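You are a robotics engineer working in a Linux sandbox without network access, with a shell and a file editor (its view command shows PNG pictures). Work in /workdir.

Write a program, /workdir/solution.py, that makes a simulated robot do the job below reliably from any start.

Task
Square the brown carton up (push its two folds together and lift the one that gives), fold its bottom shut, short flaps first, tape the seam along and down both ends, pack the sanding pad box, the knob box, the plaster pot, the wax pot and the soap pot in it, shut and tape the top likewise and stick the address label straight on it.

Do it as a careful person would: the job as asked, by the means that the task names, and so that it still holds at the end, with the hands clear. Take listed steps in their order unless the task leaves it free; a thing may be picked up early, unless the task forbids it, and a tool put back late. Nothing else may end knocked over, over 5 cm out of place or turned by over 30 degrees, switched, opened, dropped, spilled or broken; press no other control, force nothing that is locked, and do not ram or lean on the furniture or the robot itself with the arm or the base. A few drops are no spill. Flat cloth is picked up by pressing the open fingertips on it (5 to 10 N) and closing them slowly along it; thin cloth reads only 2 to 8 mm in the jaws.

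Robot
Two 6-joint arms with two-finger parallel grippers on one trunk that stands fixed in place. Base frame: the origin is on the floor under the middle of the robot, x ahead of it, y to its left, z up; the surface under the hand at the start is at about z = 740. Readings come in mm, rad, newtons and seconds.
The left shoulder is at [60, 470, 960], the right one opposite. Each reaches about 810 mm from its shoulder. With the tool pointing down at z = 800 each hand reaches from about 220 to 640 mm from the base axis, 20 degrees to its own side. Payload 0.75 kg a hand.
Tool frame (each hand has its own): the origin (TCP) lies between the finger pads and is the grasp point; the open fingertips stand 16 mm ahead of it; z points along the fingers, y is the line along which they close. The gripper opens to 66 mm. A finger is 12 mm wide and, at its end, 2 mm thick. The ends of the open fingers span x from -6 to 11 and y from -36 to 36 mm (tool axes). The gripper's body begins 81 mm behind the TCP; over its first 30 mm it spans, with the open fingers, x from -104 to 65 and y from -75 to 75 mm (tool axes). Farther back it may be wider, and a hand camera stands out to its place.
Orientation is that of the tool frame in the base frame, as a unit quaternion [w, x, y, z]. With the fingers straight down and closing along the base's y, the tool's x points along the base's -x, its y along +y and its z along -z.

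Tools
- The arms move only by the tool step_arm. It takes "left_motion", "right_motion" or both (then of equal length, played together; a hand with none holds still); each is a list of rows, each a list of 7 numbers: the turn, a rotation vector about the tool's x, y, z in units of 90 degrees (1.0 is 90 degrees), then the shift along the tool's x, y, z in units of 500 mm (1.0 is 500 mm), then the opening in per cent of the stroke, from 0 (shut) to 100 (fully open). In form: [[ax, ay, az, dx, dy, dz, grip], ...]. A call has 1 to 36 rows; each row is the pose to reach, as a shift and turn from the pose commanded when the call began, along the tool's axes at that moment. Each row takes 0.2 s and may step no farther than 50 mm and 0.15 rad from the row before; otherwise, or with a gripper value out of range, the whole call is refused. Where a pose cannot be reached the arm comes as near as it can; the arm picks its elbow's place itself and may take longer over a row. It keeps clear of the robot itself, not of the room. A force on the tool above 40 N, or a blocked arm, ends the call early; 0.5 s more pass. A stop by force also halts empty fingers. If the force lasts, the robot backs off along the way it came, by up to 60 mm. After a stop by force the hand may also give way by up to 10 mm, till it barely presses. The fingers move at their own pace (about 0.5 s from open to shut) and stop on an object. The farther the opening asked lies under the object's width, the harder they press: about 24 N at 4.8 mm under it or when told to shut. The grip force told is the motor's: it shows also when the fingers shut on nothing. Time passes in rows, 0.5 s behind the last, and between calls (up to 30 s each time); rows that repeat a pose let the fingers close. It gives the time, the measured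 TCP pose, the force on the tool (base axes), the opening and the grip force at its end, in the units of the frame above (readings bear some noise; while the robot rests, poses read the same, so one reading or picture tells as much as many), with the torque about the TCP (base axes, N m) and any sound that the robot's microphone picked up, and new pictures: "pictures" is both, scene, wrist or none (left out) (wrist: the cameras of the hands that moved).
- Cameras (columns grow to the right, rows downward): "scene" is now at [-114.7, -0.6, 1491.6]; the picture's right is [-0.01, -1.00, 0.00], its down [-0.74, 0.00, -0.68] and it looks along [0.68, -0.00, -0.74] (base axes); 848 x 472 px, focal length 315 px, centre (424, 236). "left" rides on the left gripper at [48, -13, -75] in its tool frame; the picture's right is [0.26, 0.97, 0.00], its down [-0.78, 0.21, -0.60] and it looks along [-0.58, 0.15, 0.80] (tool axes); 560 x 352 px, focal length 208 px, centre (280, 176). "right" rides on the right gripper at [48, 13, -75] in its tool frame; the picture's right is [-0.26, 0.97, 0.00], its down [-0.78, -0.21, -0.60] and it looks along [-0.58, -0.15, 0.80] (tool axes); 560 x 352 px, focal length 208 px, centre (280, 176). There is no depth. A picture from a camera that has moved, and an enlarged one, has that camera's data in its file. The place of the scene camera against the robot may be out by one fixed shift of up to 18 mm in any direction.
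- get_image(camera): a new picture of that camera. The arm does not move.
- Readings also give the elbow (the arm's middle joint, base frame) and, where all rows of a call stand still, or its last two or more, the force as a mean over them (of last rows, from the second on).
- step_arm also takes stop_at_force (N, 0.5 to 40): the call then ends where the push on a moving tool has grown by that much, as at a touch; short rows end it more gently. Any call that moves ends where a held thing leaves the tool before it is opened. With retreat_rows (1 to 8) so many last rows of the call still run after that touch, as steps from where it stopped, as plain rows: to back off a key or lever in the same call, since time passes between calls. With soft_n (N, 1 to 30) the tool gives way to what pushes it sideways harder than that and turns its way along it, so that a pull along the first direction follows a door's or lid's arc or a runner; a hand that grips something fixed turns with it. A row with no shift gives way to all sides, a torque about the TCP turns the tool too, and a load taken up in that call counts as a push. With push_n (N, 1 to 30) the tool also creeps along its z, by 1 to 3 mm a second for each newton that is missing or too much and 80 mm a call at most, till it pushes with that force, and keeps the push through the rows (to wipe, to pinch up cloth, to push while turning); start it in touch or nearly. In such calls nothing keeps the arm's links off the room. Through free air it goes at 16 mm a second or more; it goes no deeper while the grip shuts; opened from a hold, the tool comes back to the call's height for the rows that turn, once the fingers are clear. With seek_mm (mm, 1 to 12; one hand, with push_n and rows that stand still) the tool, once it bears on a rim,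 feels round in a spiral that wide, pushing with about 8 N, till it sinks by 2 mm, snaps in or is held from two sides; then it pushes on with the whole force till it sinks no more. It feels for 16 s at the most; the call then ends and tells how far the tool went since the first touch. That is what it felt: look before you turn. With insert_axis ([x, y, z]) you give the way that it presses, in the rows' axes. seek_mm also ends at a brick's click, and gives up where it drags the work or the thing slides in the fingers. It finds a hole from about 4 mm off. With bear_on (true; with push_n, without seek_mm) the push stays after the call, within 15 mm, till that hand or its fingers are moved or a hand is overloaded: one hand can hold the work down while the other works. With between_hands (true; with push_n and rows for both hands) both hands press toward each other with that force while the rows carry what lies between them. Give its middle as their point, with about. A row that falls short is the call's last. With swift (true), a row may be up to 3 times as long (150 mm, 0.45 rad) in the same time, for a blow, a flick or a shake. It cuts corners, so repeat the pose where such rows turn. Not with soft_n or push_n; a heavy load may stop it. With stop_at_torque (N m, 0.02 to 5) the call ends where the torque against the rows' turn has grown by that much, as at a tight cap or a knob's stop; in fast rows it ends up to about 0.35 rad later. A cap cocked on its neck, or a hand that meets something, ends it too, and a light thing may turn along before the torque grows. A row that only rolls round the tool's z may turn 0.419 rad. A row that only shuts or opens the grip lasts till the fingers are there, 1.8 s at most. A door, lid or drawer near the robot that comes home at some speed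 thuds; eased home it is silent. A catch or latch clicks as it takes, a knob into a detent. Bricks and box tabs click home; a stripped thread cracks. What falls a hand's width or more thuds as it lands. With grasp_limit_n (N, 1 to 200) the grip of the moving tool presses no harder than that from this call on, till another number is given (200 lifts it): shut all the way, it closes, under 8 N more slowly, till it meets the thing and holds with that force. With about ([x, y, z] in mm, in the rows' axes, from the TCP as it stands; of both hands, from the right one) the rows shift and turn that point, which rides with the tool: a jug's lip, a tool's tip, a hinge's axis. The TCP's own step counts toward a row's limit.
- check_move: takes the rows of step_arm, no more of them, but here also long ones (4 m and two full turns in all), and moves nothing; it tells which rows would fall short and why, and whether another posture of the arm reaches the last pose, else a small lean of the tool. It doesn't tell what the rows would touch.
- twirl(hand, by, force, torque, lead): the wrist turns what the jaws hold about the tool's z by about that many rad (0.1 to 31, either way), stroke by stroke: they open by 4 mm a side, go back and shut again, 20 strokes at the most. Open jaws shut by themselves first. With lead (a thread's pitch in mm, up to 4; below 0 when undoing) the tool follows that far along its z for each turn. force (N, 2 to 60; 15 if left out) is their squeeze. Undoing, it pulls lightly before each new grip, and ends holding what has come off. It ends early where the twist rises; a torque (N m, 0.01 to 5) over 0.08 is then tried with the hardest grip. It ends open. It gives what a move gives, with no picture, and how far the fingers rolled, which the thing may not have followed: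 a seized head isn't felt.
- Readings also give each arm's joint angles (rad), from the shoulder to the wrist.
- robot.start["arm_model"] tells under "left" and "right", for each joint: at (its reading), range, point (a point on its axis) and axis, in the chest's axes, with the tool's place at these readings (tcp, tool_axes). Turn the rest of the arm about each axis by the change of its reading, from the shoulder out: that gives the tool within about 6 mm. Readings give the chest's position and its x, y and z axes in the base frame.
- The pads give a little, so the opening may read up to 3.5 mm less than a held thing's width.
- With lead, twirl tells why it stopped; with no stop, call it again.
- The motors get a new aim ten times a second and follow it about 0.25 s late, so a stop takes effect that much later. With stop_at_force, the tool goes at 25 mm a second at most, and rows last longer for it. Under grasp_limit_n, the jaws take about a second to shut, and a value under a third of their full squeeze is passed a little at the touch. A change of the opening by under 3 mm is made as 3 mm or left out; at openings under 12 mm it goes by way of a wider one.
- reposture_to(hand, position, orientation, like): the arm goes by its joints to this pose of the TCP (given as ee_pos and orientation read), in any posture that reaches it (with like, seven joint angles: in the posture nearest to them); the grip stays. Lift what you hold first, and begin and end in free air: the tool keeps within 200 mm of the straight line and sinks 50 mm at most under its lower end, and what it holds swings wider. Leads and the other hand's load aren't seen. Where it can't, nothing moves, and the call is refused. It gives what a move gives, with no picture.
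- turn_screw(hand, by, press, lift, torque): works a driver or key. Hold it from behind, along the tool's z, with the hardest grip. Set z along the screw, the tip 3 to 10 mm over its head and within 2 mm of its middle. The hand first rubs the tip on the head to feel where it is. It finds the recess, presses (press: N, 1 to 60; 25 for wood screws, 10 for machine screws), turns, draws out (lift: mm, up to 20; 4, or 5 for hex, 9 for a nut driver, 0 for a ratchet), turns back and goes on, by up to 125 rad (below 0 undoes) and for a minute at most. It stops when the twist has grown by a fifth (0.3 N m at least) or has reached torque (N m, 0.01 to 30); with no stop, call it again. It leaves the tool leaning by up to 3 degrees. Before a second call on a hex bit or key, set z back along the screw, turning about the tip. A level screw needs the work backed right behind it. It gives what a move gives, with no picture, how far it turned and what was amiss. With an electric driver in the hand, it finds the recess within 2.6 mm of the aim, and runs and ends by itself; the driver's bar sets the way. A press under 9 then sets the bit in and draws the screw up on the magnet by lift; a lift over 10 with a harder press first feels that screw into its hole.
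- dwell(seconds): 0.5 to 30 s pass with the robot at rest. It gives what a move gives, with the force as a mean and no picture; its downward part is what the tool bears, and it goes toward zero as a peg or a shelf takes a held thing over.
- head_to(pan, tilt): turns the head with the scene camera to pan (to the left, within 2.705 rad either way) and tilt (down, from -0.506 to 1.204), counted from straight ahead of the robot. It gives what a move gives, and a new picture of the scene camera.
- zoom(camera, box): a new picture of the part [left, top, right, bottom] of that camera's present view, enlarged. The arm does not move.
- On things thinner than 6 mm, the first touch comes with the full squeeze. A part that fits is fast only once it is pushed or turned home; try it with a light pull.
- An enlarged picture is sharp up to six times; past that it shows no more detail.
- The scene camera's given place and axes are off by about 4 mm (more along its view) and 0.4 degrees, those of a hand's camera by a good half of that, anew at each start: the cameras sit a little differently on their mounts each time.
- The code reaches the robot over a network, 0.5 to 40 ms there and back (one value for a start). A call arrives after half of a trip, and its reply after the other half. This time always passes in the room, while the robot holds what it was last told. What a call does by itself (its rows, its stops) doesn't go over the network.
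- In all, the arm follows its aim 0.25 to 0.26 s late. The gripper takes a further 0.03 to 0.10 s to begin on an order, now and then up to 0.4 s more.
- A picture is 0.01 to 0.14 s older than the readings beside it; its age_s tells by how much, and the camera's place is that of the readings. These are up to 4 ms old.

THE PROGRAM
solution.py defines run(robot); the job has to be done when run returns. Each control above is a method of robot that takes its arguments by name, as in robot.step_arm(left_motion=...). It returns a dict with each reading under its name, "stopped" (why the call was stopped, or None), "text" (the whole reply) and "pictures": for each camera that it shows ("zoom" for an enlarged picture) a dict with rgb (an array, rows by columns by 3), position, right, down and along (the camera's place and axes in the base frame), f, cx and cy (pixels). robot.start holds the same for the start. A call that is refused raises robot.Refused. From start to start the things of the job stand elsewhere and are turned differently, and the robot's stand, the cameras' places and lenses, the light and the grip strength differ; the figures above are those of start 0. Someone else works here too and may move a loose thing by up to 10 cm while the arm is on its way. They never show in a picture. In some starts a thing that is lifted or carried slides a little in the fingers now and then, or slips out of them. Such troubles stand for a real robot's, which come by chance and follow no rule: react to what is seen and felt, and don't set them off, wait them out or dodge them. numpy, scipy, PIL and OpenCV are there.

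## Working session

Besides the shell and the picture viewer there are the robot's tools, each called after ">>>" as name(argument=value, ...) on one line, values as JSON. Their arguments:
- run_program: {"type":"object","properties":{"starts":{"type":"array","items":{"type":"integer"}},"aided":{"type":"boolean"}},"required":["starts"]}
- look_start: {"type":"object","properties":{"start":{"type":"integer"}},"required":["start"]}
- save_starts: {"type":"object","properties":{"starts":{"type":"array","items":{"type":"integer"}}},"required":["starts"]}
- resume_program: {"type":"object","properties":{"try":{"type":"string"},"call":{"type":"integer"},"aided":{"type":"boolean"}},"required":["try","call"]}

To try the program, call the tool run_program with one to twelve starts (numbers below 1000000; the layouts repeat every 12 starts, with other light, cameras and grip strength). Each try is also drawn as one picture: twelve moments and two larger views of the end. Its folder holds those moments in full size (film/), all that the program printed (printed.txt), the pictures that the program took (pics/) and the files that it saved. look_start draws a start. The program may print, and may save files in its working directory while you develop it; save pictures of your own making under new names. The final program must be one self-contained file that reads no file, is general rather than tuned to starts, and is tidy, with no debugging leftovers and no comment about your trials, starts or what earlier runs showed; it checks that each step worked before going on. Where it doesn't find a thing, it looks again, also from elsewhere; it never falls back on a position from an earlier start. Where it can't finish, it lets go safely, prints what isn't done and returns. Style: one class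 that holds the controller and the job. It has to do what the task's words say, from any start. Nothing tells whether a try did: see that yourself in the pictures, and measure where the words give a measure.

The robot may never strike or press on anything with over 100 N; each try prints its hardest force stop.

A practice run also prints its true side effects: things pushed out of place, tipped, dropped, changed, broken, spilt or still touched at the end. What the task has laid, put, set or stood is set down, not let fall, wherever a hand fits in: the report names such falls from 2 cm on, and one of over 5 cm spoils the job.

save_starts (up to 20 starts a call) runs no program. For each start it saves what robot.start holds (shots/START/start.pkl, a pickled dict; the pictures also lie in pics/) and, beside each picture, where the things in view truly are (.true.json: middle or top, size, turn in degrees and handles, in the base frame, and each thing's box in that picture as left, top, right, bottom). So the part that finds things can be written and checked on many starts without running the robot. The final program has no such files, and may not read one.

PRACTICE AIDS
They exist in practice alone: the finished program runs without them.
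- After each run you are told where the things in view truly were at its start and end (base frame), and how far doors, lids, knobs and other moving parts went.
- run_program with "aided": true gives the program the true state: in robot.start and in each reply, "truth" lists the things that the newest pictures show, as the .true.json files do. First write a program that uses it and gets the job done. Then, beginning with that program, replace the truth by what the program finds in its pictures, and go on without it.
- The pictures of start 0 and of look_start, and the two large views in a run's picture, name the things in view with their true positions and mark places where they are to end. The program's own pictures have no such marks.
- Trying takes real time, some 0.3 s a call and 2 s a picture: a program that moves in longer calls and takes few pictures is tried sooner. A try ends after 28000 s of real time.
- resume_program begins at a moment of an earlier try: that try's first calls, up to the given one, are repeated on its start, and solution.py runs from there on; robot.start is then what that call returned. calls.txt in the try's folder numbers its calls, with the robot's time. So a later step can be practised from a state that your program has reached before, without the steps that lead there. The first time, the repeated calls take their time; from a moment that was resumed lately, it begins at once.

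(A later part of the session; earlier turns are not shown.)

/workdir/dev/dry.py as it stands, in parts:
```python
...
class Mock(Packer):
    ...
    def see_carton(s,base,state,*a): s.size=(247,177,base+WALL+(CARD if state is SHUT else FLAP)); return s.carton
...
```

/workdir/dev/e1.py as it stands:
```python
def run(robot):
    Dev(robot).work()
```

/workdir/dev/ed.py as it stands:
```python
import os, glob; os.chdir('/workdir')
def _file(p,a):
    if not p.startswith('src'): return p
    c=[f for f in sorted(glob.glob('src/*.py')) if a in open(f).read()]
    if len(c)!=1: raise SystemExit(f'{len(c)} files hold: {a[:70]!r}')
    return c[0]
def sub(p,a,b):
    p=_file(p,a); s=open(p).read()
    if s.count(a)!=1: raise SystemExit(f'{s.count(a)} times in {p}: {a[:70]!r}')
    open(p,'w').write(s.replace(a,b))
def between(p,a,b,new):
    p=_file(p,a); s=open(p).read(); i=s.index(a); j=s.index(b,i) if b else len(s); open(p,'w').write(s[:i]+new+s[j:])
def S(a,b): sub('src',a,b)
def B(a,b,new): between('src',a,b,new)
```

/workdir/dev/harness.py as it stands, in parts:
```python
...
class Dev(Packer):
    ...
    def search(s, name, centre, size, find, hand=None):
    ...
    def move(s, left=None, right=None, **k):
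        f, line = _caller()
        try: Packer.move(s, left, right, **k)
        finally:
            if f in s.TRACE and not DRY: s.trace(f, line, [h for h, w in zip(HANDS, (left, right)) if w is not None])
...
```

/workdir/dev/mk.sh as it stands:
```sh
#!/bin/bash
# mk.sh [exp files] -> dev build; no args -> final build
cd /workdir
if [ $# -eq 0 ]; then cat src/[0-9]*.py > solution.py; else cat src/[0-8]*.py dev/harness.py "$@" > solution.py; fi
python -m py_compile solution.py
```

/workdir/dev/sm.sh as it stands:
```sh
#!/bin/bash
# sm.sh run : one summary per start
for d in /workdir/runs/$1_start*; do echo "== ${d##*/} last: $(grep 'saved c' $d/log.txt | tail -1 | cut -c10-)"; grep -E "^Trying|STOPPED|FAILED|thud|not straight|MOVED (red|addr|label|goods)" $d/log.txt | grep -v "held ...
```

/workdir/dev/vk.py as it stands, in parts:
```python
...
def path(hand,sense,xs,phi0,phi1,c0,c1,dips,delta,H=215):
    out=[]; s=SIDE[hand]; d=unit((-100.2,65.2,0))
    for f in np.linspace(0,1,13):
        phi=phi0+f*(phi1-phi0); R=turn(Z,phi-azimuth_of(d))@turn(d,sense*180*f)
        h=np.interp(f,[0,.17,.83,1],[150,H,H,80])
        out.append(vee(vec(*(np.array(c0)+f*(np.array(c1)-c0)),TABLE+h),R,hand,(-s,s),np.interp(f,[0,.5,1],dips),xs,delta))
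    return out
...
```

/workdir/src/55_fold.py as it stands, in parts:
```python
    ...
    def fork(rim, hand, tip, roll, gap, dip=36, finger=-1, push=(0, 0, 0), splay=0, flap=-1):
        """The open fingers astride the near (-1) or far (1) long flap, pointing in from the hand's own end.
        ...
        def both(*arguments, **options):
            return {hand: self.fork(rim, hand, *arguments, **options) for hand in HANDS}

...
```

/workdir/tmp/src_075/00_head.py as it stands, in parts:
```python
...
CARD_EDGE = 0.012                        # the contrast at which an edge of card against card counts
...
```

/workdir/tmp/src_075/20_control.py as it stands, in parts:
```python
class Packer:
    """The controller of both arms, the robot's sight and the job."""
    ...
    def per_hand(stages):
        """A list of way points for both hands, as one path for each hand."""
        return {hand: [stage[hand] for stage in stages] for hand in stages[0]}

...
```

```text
start 36: the program ran to its end; ended at 351 s after 190 calls; force stops 0; side effects: parcel back bottom is still touched; parcel front bottom is still touched; picture: runs/076_start36/film.png
truly, at the start (base frame, mm): brown carton middle [427.0, 73.0, 742.0], turned -74.0 degrees; sanding pad box middle [494.0, 369.0, 766.0], turned 124.0 degrees; brown carton inside top [384.0, 61.0, 828.0], turned -74.0 degrees; knob box middle [591.0, 381.0, 769.0], turned 124.0 degrees; plaster pot middle [442.0, 284.0, 780.0], turned 124.0 degrees; wax pot middle [543.0, 453.0, 769.0], turned 124.0 degrees; soap pot middle [394.0, 357.0, 783.0], turned 124.0 degrees; address label middle [449.0, -447.0, 815.0], turned -85.0 degrees; brown carton front bottom flap middle [337.0, 47.0, 742.0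], turned to 0.0 degrees (shut 90.0, open 0.0); brown carton left bottom flap middle [331.0, 82.0, 749.0], turned to 0.0 degrees (shut 90.0, open 0.0); brown carton back bottom flap middle [383.0, -116.0, 752.0], turned to 0.0 degrees (shut 90.0, open 0.0); goods board middle [494.0, 369.0, 744.0], turned 124.0 degrees; brown carton left wall middle [418.0, 106.0, 749.0], turned to 2.0 degrees (shut 90.0, open 0.0); brown carton back wall middle [473.0, -91.0, 752.0], turned to 178.0 degrees (shut 90.0, open 0.0); brown carton front top flap middle [518.0, 98.0, 742.0], turned to 0.0 degrees (shut 90.0, open 0.0); brown carton left top flap middle [504.0, 131.0, 749.0], turned to 0.0 degrees (shut 90.0, open 0.0)
truly, at the end (base frame, mm): brown carton middle [362.0, -126.0, 876.0], turned -31.0 degrees; sanding pad box middle [494.0, 369.0, 766.0], turned 124.0 degrees; brown carton inside top [407.0, -52.0, 921.0], turned -31.0 degrees; knob box middle [591.0, 381.0, 769.0], turned 124.0 degrees; plaster pot middle [442.0, 284.0, 780.0], turned 124.0 degrees; wax pot middle [543.0, 453.0, 769.0], turned 124.0 degrees; soap pot middle [394.0, 357.0, 783.0], turned 124.0 degrees; address label middle [449.0, -447.0, 815.0], turned -85.0 degrees; brown carton left bottom flap middle [340.0, -11.0, 923.0], turned to 90.0 degrees (shut 90.0, open 0.0); brown carton front bottom flap middle [385.0, -89.0, 927.0], turned to 90.3 degrees (shut 90.0, open 0.0); brown carton back bottom flap middle [429.0, -14.0, 927.0], turned to 90.3 degrees (shut 90.0, open 0.0); brown carton left wall middle [303.0, 11.0, 876.0], turned to 90.2 degrees (shut 90.0, open 0.0); brown carton back wall middle [451.0, 23.0, 876.0], turned to 89.8 degrees (shut 90.0, open 0.0); brown carton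 right bottom flap middle [474.0, -93.0, 923.0], turned to 90.0 degrees (shut 90.0, open 0.0); brown carton left top flap middle [303.0, 11.0, 786.0], turned to -0.0 degrees (shut 90.0, open 0.0); brown carton front top flap middle [363.0, -126.0, 783.0], turned to 1.3 degrees (shut 90.0, open 0.0)
truly, parts that move: brown carton front bottom flap turns from 90 (shut) to 0 (open) degrees: 0 at the start, -7 to 90.3 on the way, 90.3 at the end; brown carton left bottom flap turns from 90 (shut) to 0 (open) degrees: 0 at the start, -2.2 to 106.9 on the way, 90 at the end; brown carton back bottom flap turns from 90 (shut) to 0 (open) degrees: 0 at the start, -7.8 to 90.3 on the way, 90.3 at the end; brown carton left wall turns from 90 (shut) to 0 (open) degrees: 2 at the start, 2 to 135 on the way, 90.2 at the end; brown carton back wall turns from 90 (shut) to 0 (open) degrees: 178 at the start, 45 to 178 on the way, 89.8 at the end; brown carton front top flap turns from 90 (shut) to 0 (open) degrees: 0 at the start, -4.6 to 1.4 on the way, 1.3 at the end; brown carton left top flap turns from 90 (shut) to 0 (open) degrees: 0 at the start, -0.1 to 0 on the way, -0 at the end; brown carton back top flap turns from 90 (shut) to 0 (open) degrees: 0 at the start, 0 to 1.5 on the way, 0 at the end

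start 38: the program ran to its end; ended at 339 s after 178 calls; force stops 0; side effects: parcel back bottom is still touched; parcel front bottom is still touched; picture: runs/076_start38/film.png
truly, at the start (base frame, mm): brown carton middle [419.0, 116.0, 742.0], turned -86.0 degrees; sanding pad box middle [608.0, 378.0, 766.0], turned 176.0 degrees; brown carton inside top [374.0, 112.0, 828.0], turned -86.0 degrees; knob box middle [659.0, 462.0, 769.0], turned 176.0 degrees; plaster pot middle [644.0, 285.0, 780.0], turned 176.0 degrees; wax pot middle [573.0, 468.0, 769.0], turned 176.0 degrees; soap pot middle [557.0, 291.0, 783.0], turned 176.0 degrees; address label middle [473.0, -455.0, 815.0], turned -82.0 degrees; brown carton back bottom flap middle [338.0, -61.0, 752.0], turned to 0.0 degrees (shut 90.0, open 0.0); brown carton back wall middle [431.0, -54.0, 752.0], turned to 178.0 degrees (shut 90.0, open 0.0); brown carton front bottom flap middle [325.0, 109.0, 742.0], turned to 0.0 degrees (shut 90.0, open 0.0); brown carton left bottom flap middle [326.0, 144.0, 749.0], turned to 0.0 degrees (shut 90.0, open 0.0); brown carton back top flap middle [525.0, -47.0, 752.0], turned to 0.0 degrees (shut 90.0, open 0.0); brown carton left wall middle [416.0, 151.0, 749.0], turned to 2.0 degrees (shut 90.0, open 0.0); brown carton front top flap middle [512.0, 123.0, 742.0], turned to 0.0 degrees (shut 90.0, open 0.0); brown carton left top flap middle [506.0, 157.0, 749.0], turned to 0.0 degrees (shut 90.0, open 0.0)
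truly, at the end (base frame, mm): brown carton middle [369.0, -117.0, 876.0], turned -29.0 degrees; sanding pad box middle [608.0, 378.0, 766.0], turned 176.0 degrees; brown carton inside top [412.0, -42.0, 921.0], turned -29.0 degrees; knob box middle [659.0, 462.0, 769.0], turned 176.0 degrees; plaster pot middle [644.0, 285.0, 780.0], turned 176.0 degrees; wax pot middle [573.0, 468.0, 769.0], turned 176.0 degrees; soap pot middle [557.0, 291.0, 783.0], turned 176.0 degrees; address label middle [473.0, -455.0, 815.0], turned -82.0 degrees; brown carton left bottom flap middle [343.0, -2.0, 923.0], turned to 90.0 degrees (shut 90.0, open 0.0); brown carton front bottom flap middle [390.0, -80.0, 927.0], turned to 90.0 degrees (shut 90.0, open 0.0); brown carton back bottom flap middle [432.0, -3.0, 927.0], turned to 90.3 degrees (shut 90.0, open 0.0); brown carton left wall middle [305.0, 19.0, 876.0], turned to 90.5 degrees (shut 90.0, open 0.0); brown carton back wall middle [453.0, 35.0, 876.0], turned to 89.5 degrees (shut 90.0, open 0.0); brown carton right bottom flap middle [479.0, -80.0, 923.0], turned to 90.0 degrees (shut 90.0, open 0.0); brown carton left top flap middle [305.0, 19.0, 786.0], turned to -0.1 degrees (shut 90.0, open 0.0); brown carton front top flap middle [369.0, -117.0, 783.0], turned to 0.1 degrees (shut 90.0, open 0.0)
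truly, parts that move: brown carton back bottom flap turns from 90 (shut) to 0 (open) degrees: 0 at the start, -7.8 to 90.3 on the way, 90.3 at the end; brown carton back wall turns from 90 (shut) to 0 (open) degrees: 178 at the start, 45 to 178 on the way, 89.5 at the end; brown carton front bottom flap turns from 90 (shut) to 0 (open) degrees: 0 at the start, -7.6 to 90.3 on the way, 90 at the end; brown carton left bottom flap turns from 90 (shut) to 0 (open) degrees: 0 at the start, -0.6 to 107.4 on the way, 90 at the end; brown carton back top flap turns from 90 (shut) to 0 (open) degrees: 0 at the start, 0 to 0.3 on the way, 0.3 at the end; brown carton left wall turns from 90 (shut) to 0 (open) degrees: 2 at the start, 2 to 135 on the way, 90.5 at the end; brown carton front top flap turns from 90 (shut) to 0 (open) degrees: 0 at the start, -4.2 to 1.1 on the way, 0.1 at the end; brown carton left top flap turns from 90 (shut) to 0 (open) degrees: 0 at the start, -0.1 to 0 on the way, -0.1 at the end

start 39: the program ran to its end; ended at 334 s after 174 calls; force stops 0; side effects: parcel back bottom is still touched; parcel front bottom is still touched; picture: runs/076_start39/film.png
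truly, at the start (base frame, mm): brown carton middle [434.0, 100.0, 742.0], turned -78.0 degrees; sanding pad box middle [501.0, 393.0, 766.0], turned -116.0 degrees; brown carton inside top [390.0, 91.0, 828.0], turned -78.0 degrees; knob box middle [441.0, 471.0, 769.0], turned -116.0 degrees; plaster pot middle [600.0, 391.0, 780.0], turned -116.0 degrees; wax pot middle [403.0, 393.0, 769.0], turned -116.0 degrees; soap pot middle [562.0, 313.0, 783.0], turned -116.0 degrees; address label middle [471.0, -442.0, 815.0], turned -92.0 degrees; brown carton front bottom flap middle [342.0, 80.0, 742.0], turned to 0.0 degrees (shut 90.0, open 0.0); brown carton left bottom flap middle [338.0, 115.0, 749.0], turned to 0.0 degrees (shut 90.0, open 0.0); brown carton back bottom flap middle [378.0, -86.0, 752.0], turned to 0.0 degrees (shut 90.0, open 0.0); goods board middle [501.0, 393.0, 744.0], turned -116.0 degrees; brown carton left wall middle [426.0, 134.0, 749.0], turned to 2.0 degrees (shut 90.0, open 0.0); brown carton back wall middle [470.0, -66.0, 752.0], turned to 178.0 degrees (shut 90.0, open 0.0); brown carton left top flap middle [514.0, 153.0, 749.0], turned to 0.0 degrees (shut 90.0, open 0.0); brown carton front top flap middle [525.0, 120.0, 742.0], turned to 0.0 degrees (shut 90.0, open 0.0)
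truly, at the end (base frame, mm): brown carton middle [356.0, -121.0, 876.0], turned -31.0 degrees; sanding pad box middle [501.0, 393.0, 766.0], turned -116.0 degrees; brown carton inside top [401.0, -47.0, 921.0], turned -31.0 degrees; knob box middle [441.0, 471.0, 769.0], turned -116.0 degrees; plaster pot middle [600.0, 391.0, 780.0], turned -116.0 degrees; wax pot middle [403.0, 393.0, 769.0], turned -116.0 degrees; soap pot middle [562.0, 313.0, 783.0], turned -116.0 degrees; address label middle [471.0, -442.0, 815.0], turned -92.0 degrees; brown carton left bottom flap middle [333.0, -5.0, 923.0], turned to 90.0 degrees (shut 90.0, open 0.0); brown carton front bottom flap middle [378.0, -84.0, 927.0], turned to 89.7 degrees (shut 90.0, open 0.0); brown carton left wall middle [296.0, 17.0, 876.0], turned to 90.5 degrees (shut 90.0, open 0.0); brown carton back bottom flap middle [422.0, -9.0, 927.0], turned to 90.3 degrees (shut 90.0, open 0.0); brown carton back wall middle [444.0, 28.0, 876.0], turned to 89.5 degrees (shut 90.0, open 0.0); brown carton right bottom flap middle [467.0, -88.0, 923.0], turned to 90.0 degrees (shut 90.0, open 0.0); brown carton left top flap middle [296.0, 17.0, 786.0], turned to -0.0 degrees (shut 90.0, open 0.0); brown carton front top flap middle [355.0, -122.0, 783.0], turned to -0.5 degrees (shut 90.0, open 0.0)
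truly, parts that move: brown carton front bottom flap turns from 90 (shut) to 0 (open) degrees: 0 at the start, -9 to 90.3 on the way, 89.7 at the end; brown carton left bottom flap turns from 90 (shut) to 0 (open) degrees: 0 at the start, -1.2 to 107.2 on the way, 90 at the end; brown carton back bottom flap turns from 90 (shut) to 0 (open) degrees: 0 at the start, -9.2 to 90.3 on the way, 90.3 at the end; brown carton left wall turns from 90 (shut) to 0 (open) degrees: 2 at the start, 2 to 135 on the way, 90.5 at the end; brown carton back wall turns from 90 (shut) to 0 (open) degrees: 178 at the start, 45 to 178 on the way, 89.5 at the end; brown carton left top flap turns from 90 (shut) to 0 (open) degrees: 0 at the start, 0 to 0 on the way, -0 at the end; brown carton front top flap turns from 90 (shut) to 0 (open) degrees: 0 at the start, -3.1 to 1.3 on the way, -0.5 at the end; brown carton back top flap turns from 90 (shut) to 0 (open) degrees: 0 at the start, 0 to 0.1 on the way, 0 at the end

start 40: the program ran to its end; ended at 320 s after 169 calls; force stops 0; side effects: parcel back bottom is still touched; parcel front bottom is still touched; picture: runs/076_start40/film.png
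truly, at the start (base frame, mm): brown carton middle [429.0, 63.0, 742.0], turned -96.0 degrees; sanding pad box middle [489.0, 376.0, 766.0], turned -14.0 degrees; brown carton inside top [384.0, 68.0, 828.0], turned -96.0 degrees; knob box middle [425.0, 301.0, 769.0], turned -14.0 degrees; plaster pot middle [469.0, 473.0, 780.0], turned -14.0 degrees; wax pot middle [508.0, 280.0, 769.0], turned -14.0 degrees; soap pot middle [554.0, 452.0, 783.0], turned -14.0 degrees; address label middle [494.0, -502.0, 815.0], turned -94.0 degrees; brown carton back bottom flap middle [316.0, -95.0, 752.0], turned to 0.0 degrees (shut 90.0, open 0.0); brown carton back wall middle [410.0, -105.0, 752.0], turned to 178.0 degrees (shut 90.0, open 0.0); goods board middle [489.0, 376.0, 744.0], turned -14.0 degrees; brown carton front bottom flap middle [335.0, 74.0, 742.0], turned to 0.0 degrees (shut 90.0, open 0.0); brown carton back top flap middle [503.0, -116.0, 752.0], turned to 0.0 degrees (shut 90.0, open 0.0); brown carton left bottom flap middle [343.0, 108.0, 749.0], turned to 0.0 degrees (shut 90.0, open 0.0); brown carton left wall middle [432.0, 98.0, 749.0], turned to 2.0 degrees (shut 90.0, open 0.0); brown carton front top flap middle [522.0, 53.0, 742.0], turned to 0.0 degrees (shut 90.0, open 0.0)
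truly, at the end (base frame, mm): brown carton middle [366.0, -131.0, 876.0], turned -30.0 degrees; sanding pad box middle [489.0, 376.0, 766.0], turned -14.0 degrees; brown carton inside top [410.0, -56.0, 921.0], turned -30.0 degrees; knob box middle [425.0, 301.0, 769.0], turned -14.0 degrees; plaster pot middle [469.0, 473.0, 780.0], turned -14.0 degrees; wax pot middle [508.0, 280.0, 769.0], turned -14.0 degrees; soap pot middle [554.0, 452.0, 783.0], turned -14.0 degrees; address label middle [494.0, -502.0, 815.0], turned -94.0 degrees; brown carton left bottom flap middle [342.0, -16.0, 923.0], turned to 90.0 degrees (shut 90.0, open 0.0); brown carton back bottom flap middle [432.0, -18.0, 927.0], turned to 90.3 degrees (shut 90.0, open 0.0); brown carton front bottom flap middle [388.0, -94.0, 927.0], turned to 90.3 degrees (shut 90.0, open 0.0); brown carton left wall middle [305.0, 5.0, 876.0], turned to 90.0 degrees (shut 90.0, open 0.0); brown carton back wall middle [454.0, 19.0, 876.0], turned to 90.0 degrees (shut 90.0, open 0.0); brown carton right bottom flap middle [478.0, -96.0, 923.0], turned to 90.0 degrees (shut 90.0, open 0.0); brown carton left top flap middle [305.0, 6.0, 786.0], turned to -0.1 degrees (shut 90.0, open 0.0); brown carton front top flap middle [369.0, -127.0, 782.0], turned to 6.1 degrees (shut 90.0, open 0.0)
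truly, parts that move: brown carton back bottom flap turns from 90 (shut) to 0 (open) degrees: 0 at the start, -6.3 to 90.3 on the way, 90.3 at the end; brown carton back wall turns from 90 (shut) to 0 (open) degrees: 178 at the start, 45 to 178 on the way, 90 at the end; brown carton front bottom flap turns from 90 (shut) to 0 (open) degrees: 0 at the start, -6.5 to 90.3 on the way, 90.3 at the end; brown carton back top flap turns from 90 (shut) to 0 (open) degrees: 0 at the start, 0 to 0.7 on the way, 0.6 at the end; brown carton left bottom flap turns from 90 (shut) to 0 (open) degrees: 0 at the start, -1.5 to 107.1 on the way, 90 at the end; brown carton left wall turns from 90 (shut) to 0 (open) degrees: 2 at the start, 2 to 135 on the way, 90 at the end; brown carton front top flap turns from 90 (shut) to 0 (open) degrees: 0 at the start, -1.4 to 7 on the way, 6.1 at the end; brown carton left top flap turns from 90 (shut) to 0 (open) degrees: 0 at the start, -0.1 to 0 on the way, -0.1 at the end

start 42: the program ran to its end; ended at 334 s after 181 calls; force stops 0; side effects: parcel back bottom is still touched; parcel front bottom is still touched; picture: runs/076_start42/film.png
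truly, at the start (base frame, mm): brown carton middle [435.0, 80.0, 742.0], turned -90.0 degrees; sanding pad box middle [567.0, 392.0, 766.0], turned 114.0 degrees; brown carton inside top [390.0, 80.0, 828.0], turned -90.0 degrees; knob box middle [665.0, 388.0, 769.0], turned 114.0 degrees; plaster pot middle [502.0, 317.0, 780.0], turned 114.0 degrees; wax pot middle [630.0, 466.0, 769.0], turned 114.0 degrees; soap pot middle [467.0, 396.0, 783.0], turned 114.0 degrees; address label middle [439.0, -445.0, 815.0], turned -90.0 degrees; brown carton back bottom flap middle [341.0, -90.0, 752.0], turned to 0.0 degrees (shut 90.0, open 0.0); brown carton back wall middle [435.0, -90.0, 752.0], turned to 178.0 degrees (shut 90.0, open 0.0); brown carton front bottom flap middle [341.0, 80.0, 742.0], turned to 0.0 degrees (shut 90.0, open 0.0); brown carton left bottom flap middle [345.0, 115.0, 749.0], turned to 0.0 degrees (shut 90.0, open 0.0); brown carton left wall middle [435.0, 115.0, 749.0], turned to 2.0 degrees (shut 90.0, open 0.0); brown carton back top flap middle [529.0, -90.0, 752.0], turned to 0.0 degrees (shut 90.0, open 0.0); brown carton front top flap middle [529.0, 80.0, 742.0], turned to 0.0 degrees (shut 90.0, open 0.0); brown carton left top flap middle [525.0, 115.0, 749.0], turned to 0.0 degrees (shut 90.0, open 0.0)
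truly, at the end (base frame, mm): brown carton middle [363.0, -121.0, 876.0], turned -29.0 degrees; sanding pad box middle [567.0, 392.0, 766.0], turned 114.0 degrees; brown carton inside top [405.0, -45.0, 921.0], turned -29.0 degrees; knob box middle [665.0, 388.0, 769.0], turned 114.0 degrees; plaster pot middle [502.0, 317.0, 780.0], turned 114.0 degrees; wax pot middle [630.0, 466.0, 769.0], turned 114.0 degrees; soap pot middle [467.0, 396.0, 783.0], turned 114.0 degrees; address label middle [439.0, -445.0, 815.0], turned -90.0 degrees; brown carton left bottom flap middle [336.0, -6.0, 923.0], turned to 90.0 degrees (shut 90.0, open 0.0); brown carton front bottom flap middle [384.0, -83.0, 928.0], turned to 88.6 degrees (shut 90.0, open 0.0); brown carton left wall middle [299.0, 15.0, 876.0], turned to 90.0 degrees (shut 90.0, open 0.0); brown carton back bottom flap middle [426.0, -7.0, 927.0], turned to 90.3 degrees (shut 90.0, open 0.0); brown carton back wall middle [447.0, 31.0, 876.0], turned to 90.0 degrees (shut 90.0, open 0.0); brown carton right bottom flap middle [473.0, -84.0, 923.0], turned to 90.0 degrees (shut 90.0, open 0.0); brown carton left top flap middle [299.0, 15.0, 786.0], turned to -0.1 degrees (shut 90.0, open 0.0); brown carton front top flap middle [362.0, -122.0, 783.0], turned to -1.6 degrees (shut 90.0, open 0.0)
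truly, parts that move: brown carton back bottom flap turns from 90 (shut) to 0 (open) degrees: 0 at the start, -8.6 to 90.3 on the way, 90.3 at the end; brown carton back wall turns from 90 (shut) to 0 (open) degrees: 178 at the start, 45 to 178 on the way, 90 at the end; brown carton front bottom flap turns from 90 (shut) to 0 (open) degrees: 0 at the start, -7.2 to 90.3 on the way, 88.6 at the end; brown carton left bottom flap turns from 90 (shut) to 0 (open) degrees: 0 at the start, -0.9 to 106.7 on the way, 90 at the end; brown carton left wall turns from 90 (shut) to 0 (open) degrees: 2 at the start, 2 to 135 on the way, 90 at the end; brown carton back top flap turns from 90 (shut) to 0 (open) degrees: 0 at the start, 0 to 1.6 on the way, 1.6 at the end; brown carton front top flap turns from 90 (shut) to 0 (open) degrees: 0 at the start, -5.9 to 1.4 on the way, -1.6 at the end; brown carton left top flap turns from 90 (shut) to 0 (open) degrees: 0 at the start, -0.1 to 0 on the way, -0.1 at the end

start 44: the program ran to its end; ended at 340 s after 181 calls; force stops 0; side effects: parcel back bottom is still touched; parcel front bottom is still touched; picture: runs/076_start44/film.png
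truly, at the start (base frame, mm): brown carton middle [464.0, 107.0, 742.0], turned -82.0 degrees; sanding pad box middle [569.0, 364.0, 766.0], turned 84.0 degrees; brown carton inside top [420.0, 101.0, 828.0], turned -82.0 degrees; knob box middle [652.0, 312.0, 769.0], turned 84.0 degrees; plaster pot middle [475.0, 332.0, 780.0], turned 84.0 degrees; wax pot middle [661.0, 397.0, 769.0], turned 84.0 degrees; soap pot middle [484.0, 418.0, 783.0], turned 84.0 degrees; address label middle [406.0, -450.0, 815.0], turned -83.0 degrees; brown carton back bottom flap middle [396.0, -75.0, 752.0], turned to 0.0 degrees (shut 90.0, open 0.0); brown carton front bottom flap middle [371.0, 94.0, 742.0], turned to 0.0 degrees (shut 90.0, open 0.0); brown carton left bottom flap middle [370.0, 129.0, 749.0], turned to 0.0 degrees (shut 90.0, open 0.0); brown carton back wall middle [488.0, -61.0, 752.0], turned to 178.0 degrees (shut 90.0, open 0.0); brown carton left wall middle [459.0, 142.0, 749.0], turned to 2.0 degrees (shut 90.0, open 0.0); goods board middle [569.0, 364.0, 744.0], turned 84.0 degrees; brown carton back top flap middle [581.0, -48.0, 752.0], turned to 0.0 degrees (shut 90.0, open 0.0); brown carton front top flap middle [557.0, 121.0, 742.0], turned to 0.0 degrees (shut 90.0, open 0.0)
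truly, at the end (base frame, mm): brown carton middle [359.0, -125.0, 876.0], turned -30.0 degrees; sanding pad box middle [569.0, 364.0, 766.0], turned 84.0 degrees; brown carton inside top [402.0, -50.0, 921.0], turned -30.0 degrees; knob box middle [652.0, 312.0, 769.0], turned 84.0 degrees; plaster pot middle [475.0, 332.0, 780.0], turned 84.0 degrees; wax pot middle [661.0, 397.0, 769.0], turned 84.0 degrees; soap pot middle [484.0, 418.0, 783.0], turned 84.0 degrees; address label middle [406.0, -450.0, 815.0], turned -83.0 degrees; brown carton left bottom flap middle [335.0, -12.0, 923.0], turned to 90.0 degrees (shut 90.0, open 0.0); brown carton front bottom flap middle [380.0, -88.0, 927.0], turned to 90.2 degrees (shut 90.0, open 0.0); brown carton left wall middle [298.0, 10.0, 876.0], turned to 89.2 degrees (shut 90.0, open 0.0); brown carton back bottom flap middle [426.0, -13.0, 927.0], turned to 90.3 degrees (shut 90.0, open 0.0); brown carton back wall middle [447.0, 24.0, 876.0], turned to 90.8 degrees (shut 90.0, open 0.0); brown carton right bottom flap middle [472.0, -89.0, 923.0], turned to 90.0 degrees (shut 90.0, open 0.0); brown carton left top flap middle [298.0, 10.0, 786.0], turned to -0.1 degrees (shut 90.0, open 0.0); brown carton front top flap middle [360.0, -124.0, 783.0], turned to 1.8 degrees (shut 90.0, open 0.0)
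truly, parts that move: brown carton back bottom flap turns from 90 (shut) to 0 (open) degrees: 0 at the start, -7.7 to 90.3 on the way, 90.3 at the end; brown carton front bottom flap turns from 90 (shut) to 0 (open) degrees: 0 at the start, -7.8 to 90.3 on the way, 90.2 at the end; brown carton left bottom flap turns from 90 (shut) to 0 (open) degrees: 0 at the start, -0.7 to 107.2 on the way, 90 at the end; brown carton back wall turns from 90 (shut) to 0 (open) degrees: 178 at the start, 45 to 178 on the way, 90.8 at the end; brown carton left wall turns from 90 (shut) to 0 (open) degrees: 2 at the start, 2 to 135 on the way, 89.2 at the end; brown carton back top flap turns from 90 (shut) to 0 (open) degrees: 0 at the start, -0.2 to 0.2 on the way, -0.2 at the end; brown carton front top flap turns from 90 (shut) to 0 (open) degrees: 0 at the start, -2.4 to 3.6 on the way, 1.8 at the end; brown carton left top flap turns from 90 (shut) to 0 (open) degrees: 0 at the start, -0.1 to 0 on the way, -0.1 at the end

start 45: the program ran to its end; ended at 336 s after 180 calls; force stops 0; side effects: parcel back bottom is still touched; parcel front bottom is still touched; picture: runs/076_start45/film.png
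truly, at the start (base frame, mm): brown carton middle [398.0, 42.0, 742.0], turned -83.0 degrees; sanding pad box middle [431.0, 379.0, 766.0], turned -166.0 degrees; brown carton inside top [354.0, 37.0, 828.0], turned -83.0 degrees; knob box middle [453.0, 475.0, 769.0], turned -166.0 degrees; plaster pot middle [493.0, 301.0, 780.0], turned -166.0 degrees; wax pot middle [370.0, 454.0, 769.0], turned -166.0 degrees; soap pot middle [408.0, 281.0, 783.0], turned -166.0 degrees; address label middle [330.0, -505.0, 815.0], turned -90.0 degrees; brown carton back bottom flap middle [325.0, -137.0, 752.0], turned to 0.0 degrees (shut 90.0, open 0.0); brown carton back wall middle [418.0, -126.0, 752.0], turned to 178.0 degrees (shut 90.0, open 0.0); brown carton front bottom flap middle [305.0, 31.0, 742.0], turned to 0.0 degrees (shut 90.0, open 0.0); brown carton left bottom flap middle [305.0, 67.0, 749.0], turned to 0.0 degrees (shut 90.0, open 0.0); brown carton left wall middle [394.0, 77.0, 749.0], turned to 2.0 degrees (shut 90.0, open 0.0); brown carton back top flap middle [511.0, -115.0, 752.0], turned to 0.0 degrees (shut 90.0, open 0.0); brown carton front top flap middle [491.0, 53.0, 742.0], turned to 0.0 degrees (shut 90.0, open 0.0); brown carton left top flap middle [483.0, 88.0, 749.0], turned to 0.0 degrees (shut 90.0, open 0.0)
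truly, at the end (base frame, mm): brown carton middle [363.0, -124.0, 876.0], turned -32.0 degrees; sanding pad box middle [431.0, 379.0, 766.0], turned -166.0 degrees; brown carton inside top [408.0, -50.0, 921.0], turned -32.0 degrees; knob box middle [453.0, 475.0, 769.0], turned -166.0 degrees; plaster pot middle [493.0, 301.0, 780.0], turned -166.0 degrees; wax pot middle [370.0, 454.0, 769.0], turned -166.0 degrees; soap pot middle [408.0, 281.0, 783.0], turned -166.0 degrees; address label middle [330.0, -505.0, 815.0], turned -90.0 degrees; brown carton left bottom flap middle [341.0, -8.0, 923.0], turned to 90.0 degrees (shut 90.0, open 0.0); brown carton front bottom flap middle [385.0, -87.0, 927.0], turned to 90.2 degrees (shut 90.0, open 0.0); brown carton back bottom flap middle [431.0, -13.0, 927.0], turned to 90.3 degrees (shut 90.0, open 0.0); brown carton left wall middle [305.0, 14.0, 876.0], turned to 90.0 degrees (shut 90.0, open 0.0); brown carton back wall middle [454.0, 24.0, 876.0], turned to 90.0 degrees (shut 90.0, open 0.0); brown carton right bottom flap middle [475.0, -91.0, 923.0], turned to 90.0 degrees (shut 90.0, open 0.0); brown carton left top flap middle [305.0, 14.0, 786.0], turned to -0.1 degrees (shut 90.0, open 0.0); brown carton front top flap middle [363.0, -124.0, 783.0], turned to 0.3 degrees (shut 90.0, open 0.0)
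truly, parts that move: brown carton back bottom flap turns from 90 (shut) to 0 (open) degrees: 0 at the start, -6.7 to 90.3 on the way, 90.3 at the end; brown carton back wall turns from 90 (shut) to 0 (open) degrees: 178 at the start, 45 to 178 on the way, 90 at the end; brown carton front bottom flap turns from 90 (shut) to 0 (open) degrees: 0 at the start, -8.7 to 90.3 on the way, 90.2 at the end; brown carton left bottom flap turns from 90 (shut) to 0 (open) degrees: 0 at the start, -1 to 107.2 on the way, 90 at the end; brown carton left wall turns from 90 (shut) to 0 (open) degrees: 2 at the start, 2 to 135 on the way, 90 at the end; brown carton back top flap turns from 90 (shut) to 0 (open) degrees: 0 at the start, 0 to 0.4 on the way, 0.4 at the end; brown carton front top flap turns from 90 (shut) to 0 (open) degrees: 0 at the start, -2.6 to 1.4 on the way, 0.3 at the end; brown carton left top flap turns from 90 (shut) to 0 (open) degrees: 0 at the start, -0.1 to 0 on the way, -0.1 at the end

start 46: the program ran to its end; ended at 404 s after 203 calls; force stops 0; side effects: parcel back bottom is still touched; parcel front bottom is still touched; picture: runs/076_start46/film.png
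truly, at the start (base frame, mm): brown carton middle [435.0, 114.0, 742.0], turned -97.0 degrees; sanding pad box middle [390.0, 419.0, 766.0], turned -172.0 degrees; brown carton inside top [391.0, 120.0, 828.0], turned -97.0 degrees; knob box middle [422.0, 512.0, 769.0], turned -172.0 degrees; plaster pot middle [444.0, 335.0, 780.0], turned -172.0 degrees; wax pot middle [337.0, 500.0, 769.0], turned -172.0 degrees; soap pot middle [358.0, 323.0, 783.0], turned -172.0 degrees; address label middle [370.0, -449.0, 815.0], turned -99.0 degrees; brown carton back bottom flap middle [320.0, -42.0, 752.0], turned to 0.0 degrees (shut 90.0, open 0.0); brown carton back wall middle [413.0, -54.0, 752.0], turned to 178.0 degrees (shut 90.0, open 0.0); brown carton front bottom flap middle [342.0, 127.0, 742.0], turned to 0.0 degrees (shut 90.0, open 0.0); brown carton left bottom flap middle [350.0, 161.0, 749.0], turned to 0.0 degrees (shut 90.0, open 0.0); brown carton back top flap middle [506.0, -66.0, 752.0], turned to 0.0 degrees (shut 90.0, open 0.0); brown carton left wall middle [440.0, 149.0, 749.0], turned to 2.0 degrees (shut 90.0, open 0.0); brown carton front top flap middle [528.0, 102.0, 742.0], turned to 0.0 degrees (shut 90.0, open 0.0); brown carton left top flap middle [529.0, 138.0, 749.0], turned to 0.0 degrees (shut 90.0, open 0.0)
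truly, at the end (base frame, mm): brown carton middle [365.0, -120.0, 876.0], turned -30.0 degrees; sanding pad box middle [390.0, 419.0, 766.0], turned -172.0 degrees; brown carton inside top [408.0, -45.0, 921.0], turned -30.0 degrees; knob box middle [422.0, 512.0, 769.0], turned -172.0 degrees; wax pot middle [337.0, 500.0, 769.0], turned -172.0 degrees; soap pot middle [358.0, 323.0, 783.0], turned -172.0 degrees; address label middle [370.0, -449.0, 815.0], turned -99.0 degrees; brown carton left bottom flap middle [340.0, -4.0, 923.0], turned to 90.0 degrees (shut 90.0, open 0.0); brown carton front bottom flap middle [386.0, -83.0, 927.0], turned to 90.2 degrees (shut 90.0, open 0.0); brown carton back bottom flap middle [429.0, -6.0, 927.0], turned to 90.3 degrees (shut 90.0, open 0.0); brown carton left wall middle [302.0, 17.0, 876.0], turned to 90.7 degrees (shut 90.0, open 0.0); brown carton back wall middle [450.0, 31.0, 876.0], turned to 89.3 degrees (shut 90.0, open 0.0); brown carton right bottom flap middle [475.0, -84.0, 923.0], turned to 90.0 degrees (shut 90.0, open 0.0); brown carton left top flap middle [302.0, 17.0, 786.0], turned to -0.1 degrees (shut 90.0, open 0.0); brown carton front top flap middle [365.0, -120.0, 783.0], turned to -0.2 degrees (shut 90.0, open 0.0); brown carton back top flap middle [450.0, 31.0, 783.0], turned to 0.9 degrees (shut 90.0, open 0.0)
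truly, parts that move: brown carton back bottom flap turns from 90 (shut) to 0 (open) degrees: 0 at the start, -7.3 to 90.3 on the way, 90.3 at the end; brown carton back wall turns from 90 (shut) to 0 (open) degrees: 178 at the start, 45 to 178 on the way, 89.3 at the end; brown carton front bottom flap turns from 90 (shut) to 0 (open) degrees: 0 at the start, -8.5 to 90.3 on the way, 90.2 at the end; brown carton left bottom flap turns from 90 (shut) to 0 (open) degrees: 0 at the start, -1 to 107.1 on the way, 90 at the end; brown carton back top flap turns from 90 (shut) to 0 (open) degrees: 0 at the start, -0.1 to 0.9 on the way, 0.9 at the end; brown carton left wall turns from 90 (shut) to 0 (open) degrees: 2 at the start, 2 to 135 on the way, 90.7 at the end; brown carton front top flap turns from 90 (shut) to 0 (open) degrees: 0 at the start, -3.6 to 0.7 on the way, -0.2 at the end; brown carton left top flap turns from 90 (shut) to 0 (open) degrees: 0 at the start, -0.1 to 0 on the way, -0.1 at the end

start 49: the program ran to its end; ended at 338 s after 178 calls; force stops 0; side effects: parcel back bottom is still touched; parcel front bottom is still touched; picture: runs/076_start49/film.png
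truly, at the start (base frame, mm): brown carton middle [484.0, 84.0, 742.0], turned -88.0 degrees; sanding pad box middle [564.0, 388.0, 766.0], turned 111.0 degrees; brown carton inside top [440.0, 82.0, 828.0], turned -88.0 degrees; knob box middle [662.0, 378.0, 769.0], turned 111.0 degrees; plaster pot middle [495.0, 316.0, 780.0], turned 111.0 degrees; wax pot middle [632.0, 458.0, 769.0], turned 111.0 degrees; soap pot middle [464.0, 398.0, 783.0], turned 111.0 degrees; address label middle [457.0, -440.0, 815.0], turned -95.0 degrees; goods board middle [564.0, 388.0, 744.0], turned 111.0 degrees; brown carton back bottom flap middle [397.0, -89.0, 752.0], turned to 0.0 degrees (shut 90.0, open 0.0); brown carton front bottom flap middle [391.0, 80.0, 742.0], turned to 0.0 degrees (shut 90.0, open 0.0); brown carton left bottom flap middle [393.0, 116.0, 749.0], turned to 0.0 degrees (shut 90.0, open 0.0); brown carton back wall middle [491.0, -86.0, 752.0], turned to 178.0 degrees (shut 90.0, open 0.0); brown carton left wall middle [483.0, 119.0, 749.0], turned to 2.0 degrees (shut 90.0, open 0.0); brown carton left top flap middle [573.0, 123.0, 749.0], turned to 0.0 degrees (shut 90.0, open 0.0); red tape gun middle [436.0, -273.0, 769.0], turned -5.0 degrees
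truly, at the end (base frame, mm): brown carton middle [361.0, -122.0, 876.0], turned -31.0 degrees; sanding pad box middle [564.0, 388.0, 766.0], turned 111.0 degrees; brown carton inside top [406.0, -47.0, 921.0], turned -31.0 degrees; knob box middle [662.0, 378.0, 769.0], turned 111.0 degrees; plaster pot middle [495.0, 316.0, 780.0], turned 111.0 degrees; wax pot middle [632.0, 458.0, 769.0], turned 111.0 degrees; soap pot middle [464.0, 398.0, 783.0], turned 111.0 degrees; address label middle [457.0, -440.0, 815.0], turned -95.0 degrees; brown carton left bottom flap middle [338.0, -7.0, 923.0], turned to 90.0 degrees (shut 90.0, open 0.0); brown carton front bottom flap middle [383.0, -84.0, 927.0], turned to 90.0 degrees (shut 90.0, open 0.0); brown carton left wall middle [301.0, 15.0, 876.0], turned to 89.9 degrees (shut 90.0, open 0.0); brown carton back bottom flap middle [428.0, -9.0, 927.0], turned to 90.3 degrees (shut 90.0, open 0.0); brown carton back wall middle [450.0, 28.0, 876.0], turned to 90.1 degrees (shut 90.0, open 0.0); brown carton right bottom flap middle [473.0, -87.0, 923.0], turned to 90.0 degrees (shut 90.0, open 0.0); brown carton left top flap middle [301.0, 15.0, 786.0], turned to -0.0 degrees (shut 90.0, open 0.0); brown carton front top flap middle [361.0, -121.0, 783.0], turned to 0.2 degrees (shut 90.0, open 0.0)
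truly, parts that move: brown carton back bottom flap turns from 90 (shut) to 0 (open) degrees: 0 at the start, -8 to 90.3 on the way, 90.3 at the end; brown carton front bottom flap turns from 90 (shut) to 0 (open) degrees: 0 at the start, -9 to 90.3 on the way, 90 at the end; brown carton left bottom flap turns from 90 (shut) to 0 (open) degrees: 0 at the start, -0.5 to 107.6 on the way, 90 at the end; brown carton back wall turns from 90 (shut) to 0 (open) degrees: 178 at the start, 45 to 178 on the way, 90.1 at the end; brown carton left wall turns from 90 (shut) to 0 (open) degrees: 2 at the start, 2 to 135 on the way, 89.9 at the end; brown carton left top flap turns from 90 (shut) to 0 (open) degrees: 0 at the start, 0 to 0 on the way, -0 at the end; brown carton back top flap turns from 90 (shut) to 0 (open) degrees: 0 at the start, 0 to 0.5 on the way, 0.5 at the end; brown carton front top flap turns from 90 (shut) to 0 (open) degrees: 0 at the start, -3.8 to 1.8 on the way, 0.2 at the end
```

```bash
cd /workdir; dev/sm.sh 076; for d in runs/076_start*; do echo -n "${d##*t}: "; grep -E "fold_short_flaps:" $d/log.txt | sed -E 's/.*\|\| //; s/ bb[-0-9.]+//; s/ ft[-0-9.]+//; s/\/90//; s/,87[0-9]\)/)/' | sed -n '3p;6p;10p' | tr '\n' '|'; echo; done; grep -E "fold_short_flaps:" runs/076_start31/log.txt | sed -E 's/ e\([^)]*\)[0-9]+d//g' | cut -c1-200
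```

```text
== 076_start29 last: c9 SHUT OK
== 076_start31 last: c9 SHUT OK
== 076_start35 last: c9 SHUT OK
== 076_start36 last: c9 SHUT OK
== 076_start38 last: c9 SHUT OK
== 076_start39 last: c9 SHUT OK
== 076_start40 last: c9 SHUT OK
== 076_start42 last: c9 SHUT OK
== 076_start44 last: c9 SHUT OK
== 076_start45 last: c9 SHUT OK
== 076_start46 last: c9 SHUT OK
== 076_start49 last: c9 SHUT OK
29: (332,-116)-39 fb3.3 lb107 lw90 rb109|(333,-115)-40 fb76 lb88 lw92 rb105|(345,-120)-38 fb42 lb84 lw92 rb89|
31: (336,-118)-38 fb3.4 lb107 lw90 rb109|(338,-117)-39 fb76 lb88 lw92 rb105|(354,-126)-35 fb43 lb84 lw92 rb89|
35: (346,-112)-38 fb2.5 lb107 lw91 rb109|(347,-112)-40 fb78 lb88 lw92 rb105|(361,-120)-37 fb43 lb84 lw92 rb89|
36: (341,-116)-38 fb2.8 lb107 lw90 rb109|(343,-115)-40 fb77 lb88 lw92 rb105|(354,-122)-37 fb43 lb84 lw92 rb89|
38: (340,-114)-38 fb3.0 lb107 lw90 rb109|(342,-114)-39 fb77 lb89 lw91 rb105|(356,-123)-35 fb43 lb84 lw92 rb89|
39: (330,-115)-40 fb3.1 lb107 lw91 rb109|(330,-115)-41 fb77 lb88 lw92 rb105|(344,-123)-38 fb43 lb84 lw92 rb89|
40: (357,-116)-37 fb2.8 lb107 lw89 rb109|(360,-114)-38 fb76 lb89 lw91 rb105|(374,-122)-35 fb42 lb85 lw92 rb88|
42: (339,-109)-40 fb3.4 lb107 lw90 rb109|(340,-110)-41 fb78 lb88 lw92 rb105|(352,-118)-38 fb44 lb84 lw92 rb89|
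44: (337,-111)-40 fb3.3 lb107 lw90 rb109|(337,-111)-42 fb80 lb89 lw92 rb105|(350,-116)-39 fb45 lb85 lw92 rb89|
45: (347,-110)-41 fb2.4 lb107 lw91 rb109|(348,-108)-42 fb78 lb89 lw92 rb105|(360,-113)-40 fb44 lb84 lw92 rb89|
46: (337,-110)-41 fb2.1 lb107 lw92 rb109|(338,-110)-41 fb78 lb89 lw92 rb105|(351,-120)-37 fb44 lb84 lw92 rb89|
49: (334,-116)-40 fb3.1 lb107 lw91 rb109|(334,-116)-41 fb77 lb88 lw92 rb104|(348,-123)-38 fb43 lb84 lw92 rb89|
[120] fold_short_flaps:25 | l(-131,-69,245) F(-1,-2,3) w66 | r(131,-70,243) F(12,3,1) w66 || (334,-117,876)-38/90 bb-1.4 fb-1.4 lw90
[122] fold_short_flaps:27 | l(-70,-62,191) F(2,-3,15) w66 | r(69,-68,191) F(4,3,16) w64 || (335,-118,876)-38/90 bb-1.4 fb3.7 lb107 lw90 rb108
[124] fold_short_flaps:28 | l(-85,-62,196) F(2,-1,17) w65 | r(85,-67,196) F(3,4,18) w64 || (336,-118,876)-38/90 bb-1.4 fb3.4 lb107 lw90 rb109
[126] fold_short_flaps:29 | r(77,-38,197) F(-4,1,18) w44 || (335,-119,876)-38/90 bb-1.4 fb66 lb107 lw90 rb105
[128] fold_short_flaps:30 | l(-136,-62,223) F(1,-7,-2) w66 || (336,-118,876)-38/90 bb-1.4 fb65 ft0.8 lb88 lw90 rb105
[130] fold_short_flaps:31 | r(81,-36,191) F(-10,-0,17) w29 || (338,-117,876)-39/90 bb-1.4 fb76 ft0.8 lb88 lw92 rb105
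[133] fold_short_flaps:33 | l(-143,-55,315) F(1,3,-4) w66 | r(89,-62,199) F(8,2,13) w64 || (352,-124,888)-39/90 bb-1.4 fb43 lb84 lw92 rb112
[135] fold_short_flaps:34 | r(134,-62,222) F(-13,-4,-2) w66 || (354,-126,876)-35/90 bb-1.3 fb43 lb84 lw92 rb89
[137] fold_short_flaps:35 | r(139,-54,315) F(12,4,3) w66 || (354,-126,876)-35/90 bb-1.3 fb43 lb84 lw92 rb89
[139] fold_short_flaps:36 | l(-206,-21,339) F(1,-4,2) w66 | r(160,-129,334) F(12,3,2) w66 || (354,-126,876)-35/90 bb-1.3 fb43 lb84 lw92 rb89
```

```bash
cd /workdir && for d in runs/073_start34 runs/076_start46; do grep -A2 "^WRIST" $d/log.txt | grep "see " | cut -c1-210; done; echo; cat runs/073_start*/log.txt | grep "see carton" | awk '{for(i=1;i<=NF;i++) if($i=="|") print $(i-1)}' | sort -n | awk '{a[NR]=$1} END{print NR, a[1],a[2],a[3],a[5],a[int(NR*0.05)],a[int(NR*0.25)],a[int(NR/2)],a[NR]}'
```

```text
[42] see sanding pad box None 0.45  | true (390,419)-172.0
[43] see sanding pad box (395,414)7.7 (428,506)6.9 (447,329)0.0 (341,494)0.0 (360,318)0.0 0.68  | true (390,419)-172.0
[47] see tape gun (421,-282)-2.3 0.27  | true (423,-278)-2.0
[48] see tape gun (419,-281)-5.8 0.40  | true (423,-278)-2.0
[52] see flat carton None 0.31  | true (435,114)-97.0
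[53] see flat carton (424,26)-98.1 0.72  | true (435,114)-97.0
[98] see opened carton None 0.32  | true (422,-22)-93.0
[99] see opened carton (423,-26)-94.1 0.52 82 | true (422,-22)-93.0
[128] see carton (507,65)-19.5 0.37  | true (398,-44)-39.0
[129] see carton (400,-48)-39.3 0.58  | true (398,-44)-39.0
[299] see carton (412,-11)-111.4 0.34  | true (410,-10)-111.0
[300] see carton (413,-20)-105.6 0.49  | true (410,-10)-111.0
[317] see sanding pad box None 0.60  | true (390,419)-172.0
[318] see sanding pad box (395,414)7.7 (428,506)6.9 (447,329)0.0 (341,494)0.0 (360,318)0.0 0.69  | true (390,419)-172.0
[362] see knob box (428,508)6.9 (447,330)0.0 0.58  | true (422,512)-172.0
[363] see knob box (428,506)6.9 (447,329)0.0 (341,494)0.0 (360,318)0.0 0.69  | true (422,512)-172.0
[404] see plaster pot (446,330)0.0 0.71  | true (444,335)-172.0
[405] see plaster pot (447,329)0.0 (341,494)0.0 (360,318)0.0 0.69  | true (444,335)-172.0
[450] see wax pot None 0.02  | true (337,500)-172.0
[451] see wax pot (341,494)0.0 (360,318)0.0 0.71  | true (337,500)-172.0
[494] see soap pot None 0.01  | true (358,323)-172.0
[495] see soap pot (360,318)0.0 0.71  | true (358,323)-172.0
[604] see tape gun (422,-281)-8.8 0.29  | true (426,-279)-4.0
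[605] see tape gun (422,-281)-6.9 0.39  | true (426,-279)-4.0
[697] see label (399,-459)-10.1 0.23  | true (370,-449)-99.0
[698] see label (366,-453)-10.1 0.76  | true (370,-449)-99.0
[744] see label (400,-73)-31.4 0.81  | true (400,-68)-121.0
[745] see label (400,-73)-31.4 0.83  | true (400,-68)-121.0
[42] see sanding pad box None 0.78  | true (390,419)-172.0
[43] see sanding pad box (394,414)7.7 (426,506)6.9 (446,329)0.0 (340,494)0.0 (359,318)0.0 0.78  | true (390,419)-172.0
[47] see tape gun (418,-280)-6.6 0.24  | true (423,-278)-2.0
[48] see tape gun (419,-281)-3.4 0.65  | true (423,-278)-2.0
[52] see flat carton None 0.34  | true (435,114)-97.0
[53] see flat carton (423,26)-97.9 0.71  | true (435,114)-97.0
[97] see opened carton None 0.34  | true (418,-14)-98.0
[98] see opened carton (418,-15)-98.1 0.55 82 | true (418,-14)-98.0
[124] see carton (500,61)-18.7 0.39  | true (393,-44)-40.0
[125] see carton (393,-48)-39.9 0.59  | true (393,-44)-40.0
[165] see carton (426,-69)-37.7 0.33  | true (401,-49)-37.0
[166] see carton (397,-53)-36.7 0.50  | true (401,-49)-37.0

269 0.33 0.34 0.34 0.36 0.39 0.46 0.50 0.62
```

```bash
cd /workdir && cat > tmp/ed3.py <<'EOF'
import sys; sys.path.insert(0,'dev')
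from ed import *
S("""        leave = self.per_hand([both(tip, roll, 66, splay=splay) for tip, roll, splay in (
""", """        back = [self.fork(rim, 'right', (end + 2, 47, 6), *stage) for stage in ((92, 34), (92, 66), (70, 66), (50, 66))]
        leave = self.per_hand([both(tip, roll, 66, splay=splay) for tip, roll, splay in (
""")
S("self.move(leave['left'][2], over[::-1], step=20, swing=5, ramp=True)", """self.move(right=back, step=5, swing=5, ramp=True)""")
S("""        self.move(right=leave['right'][2], step=20)
""", """        self.move(**{hand: path[2] for hand, path in leave.items()}, step=20)
""")
S("""    def see_carton(self, base, state, hand='right', reach=110):
        def find(view):
""", """    def see_carton(self, base, state, hand='right', reach=110):
        least = iter((0.3, 0.42) if hand else [0.2])   # a hand's camera is more easily deceived than the head's

        def find(view):
""")
S("reach / 4, 0.3 if hand else 0.2, CARD_EDGE)", "reach / 4, next(least), CARD_EDGE)")
between('dev/harness.py', "        if hand and int(os.getcwd()", "        return Packer.search(s, name, centre, size, traced, hand)", "")
EOF
python tmp/ed3.py && awk 'length>120' src/*.py; python dev/dry.py 0 5 2>&1 | cut -c1-150 | head -20; dev/mk.sh dev/e1.py && rm -rf tmp/src_077 && cp -r src tmp/src_077
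```

```text
0    goal [420.  72.] -90 t 885 calls 317
5    goal [428. 104.] -93 t 884 calls 317
tom up roll_up:992 left deck 0:16 5:22
tom up roll_up:992 right deck 0:16 5:14
tom up take_short_flaps:976 left deck 0:16 5:20
tom up take_short_flaps:976 right deck 0:16 5:14
tom up roll_up:994 left deck 0:20
tom up roll_up:994 right deck 0:20 5:18
tom up roll_up:997 left deck 0:20 5:20
tom up roll_up:997 right deck 0:20 5:20
bottom shut_long_flaps:1221 HANDS 0:14 5:14
ad box pack:1459 left soap pot 0:-0
he top shut_long_flaps:1221 HANDS 0:14 5:14
he top draw_tape:1311 right leaflet swing 0:17
carton lay_label:1545 right deck 0:11 5:11
ad box pack:1459 left plaster pot 5:-2
carton take_label:1504 right deck 5:20
carton take_label:1506 right deck 5:21
carton take_label:1512 right deck 5:22
```

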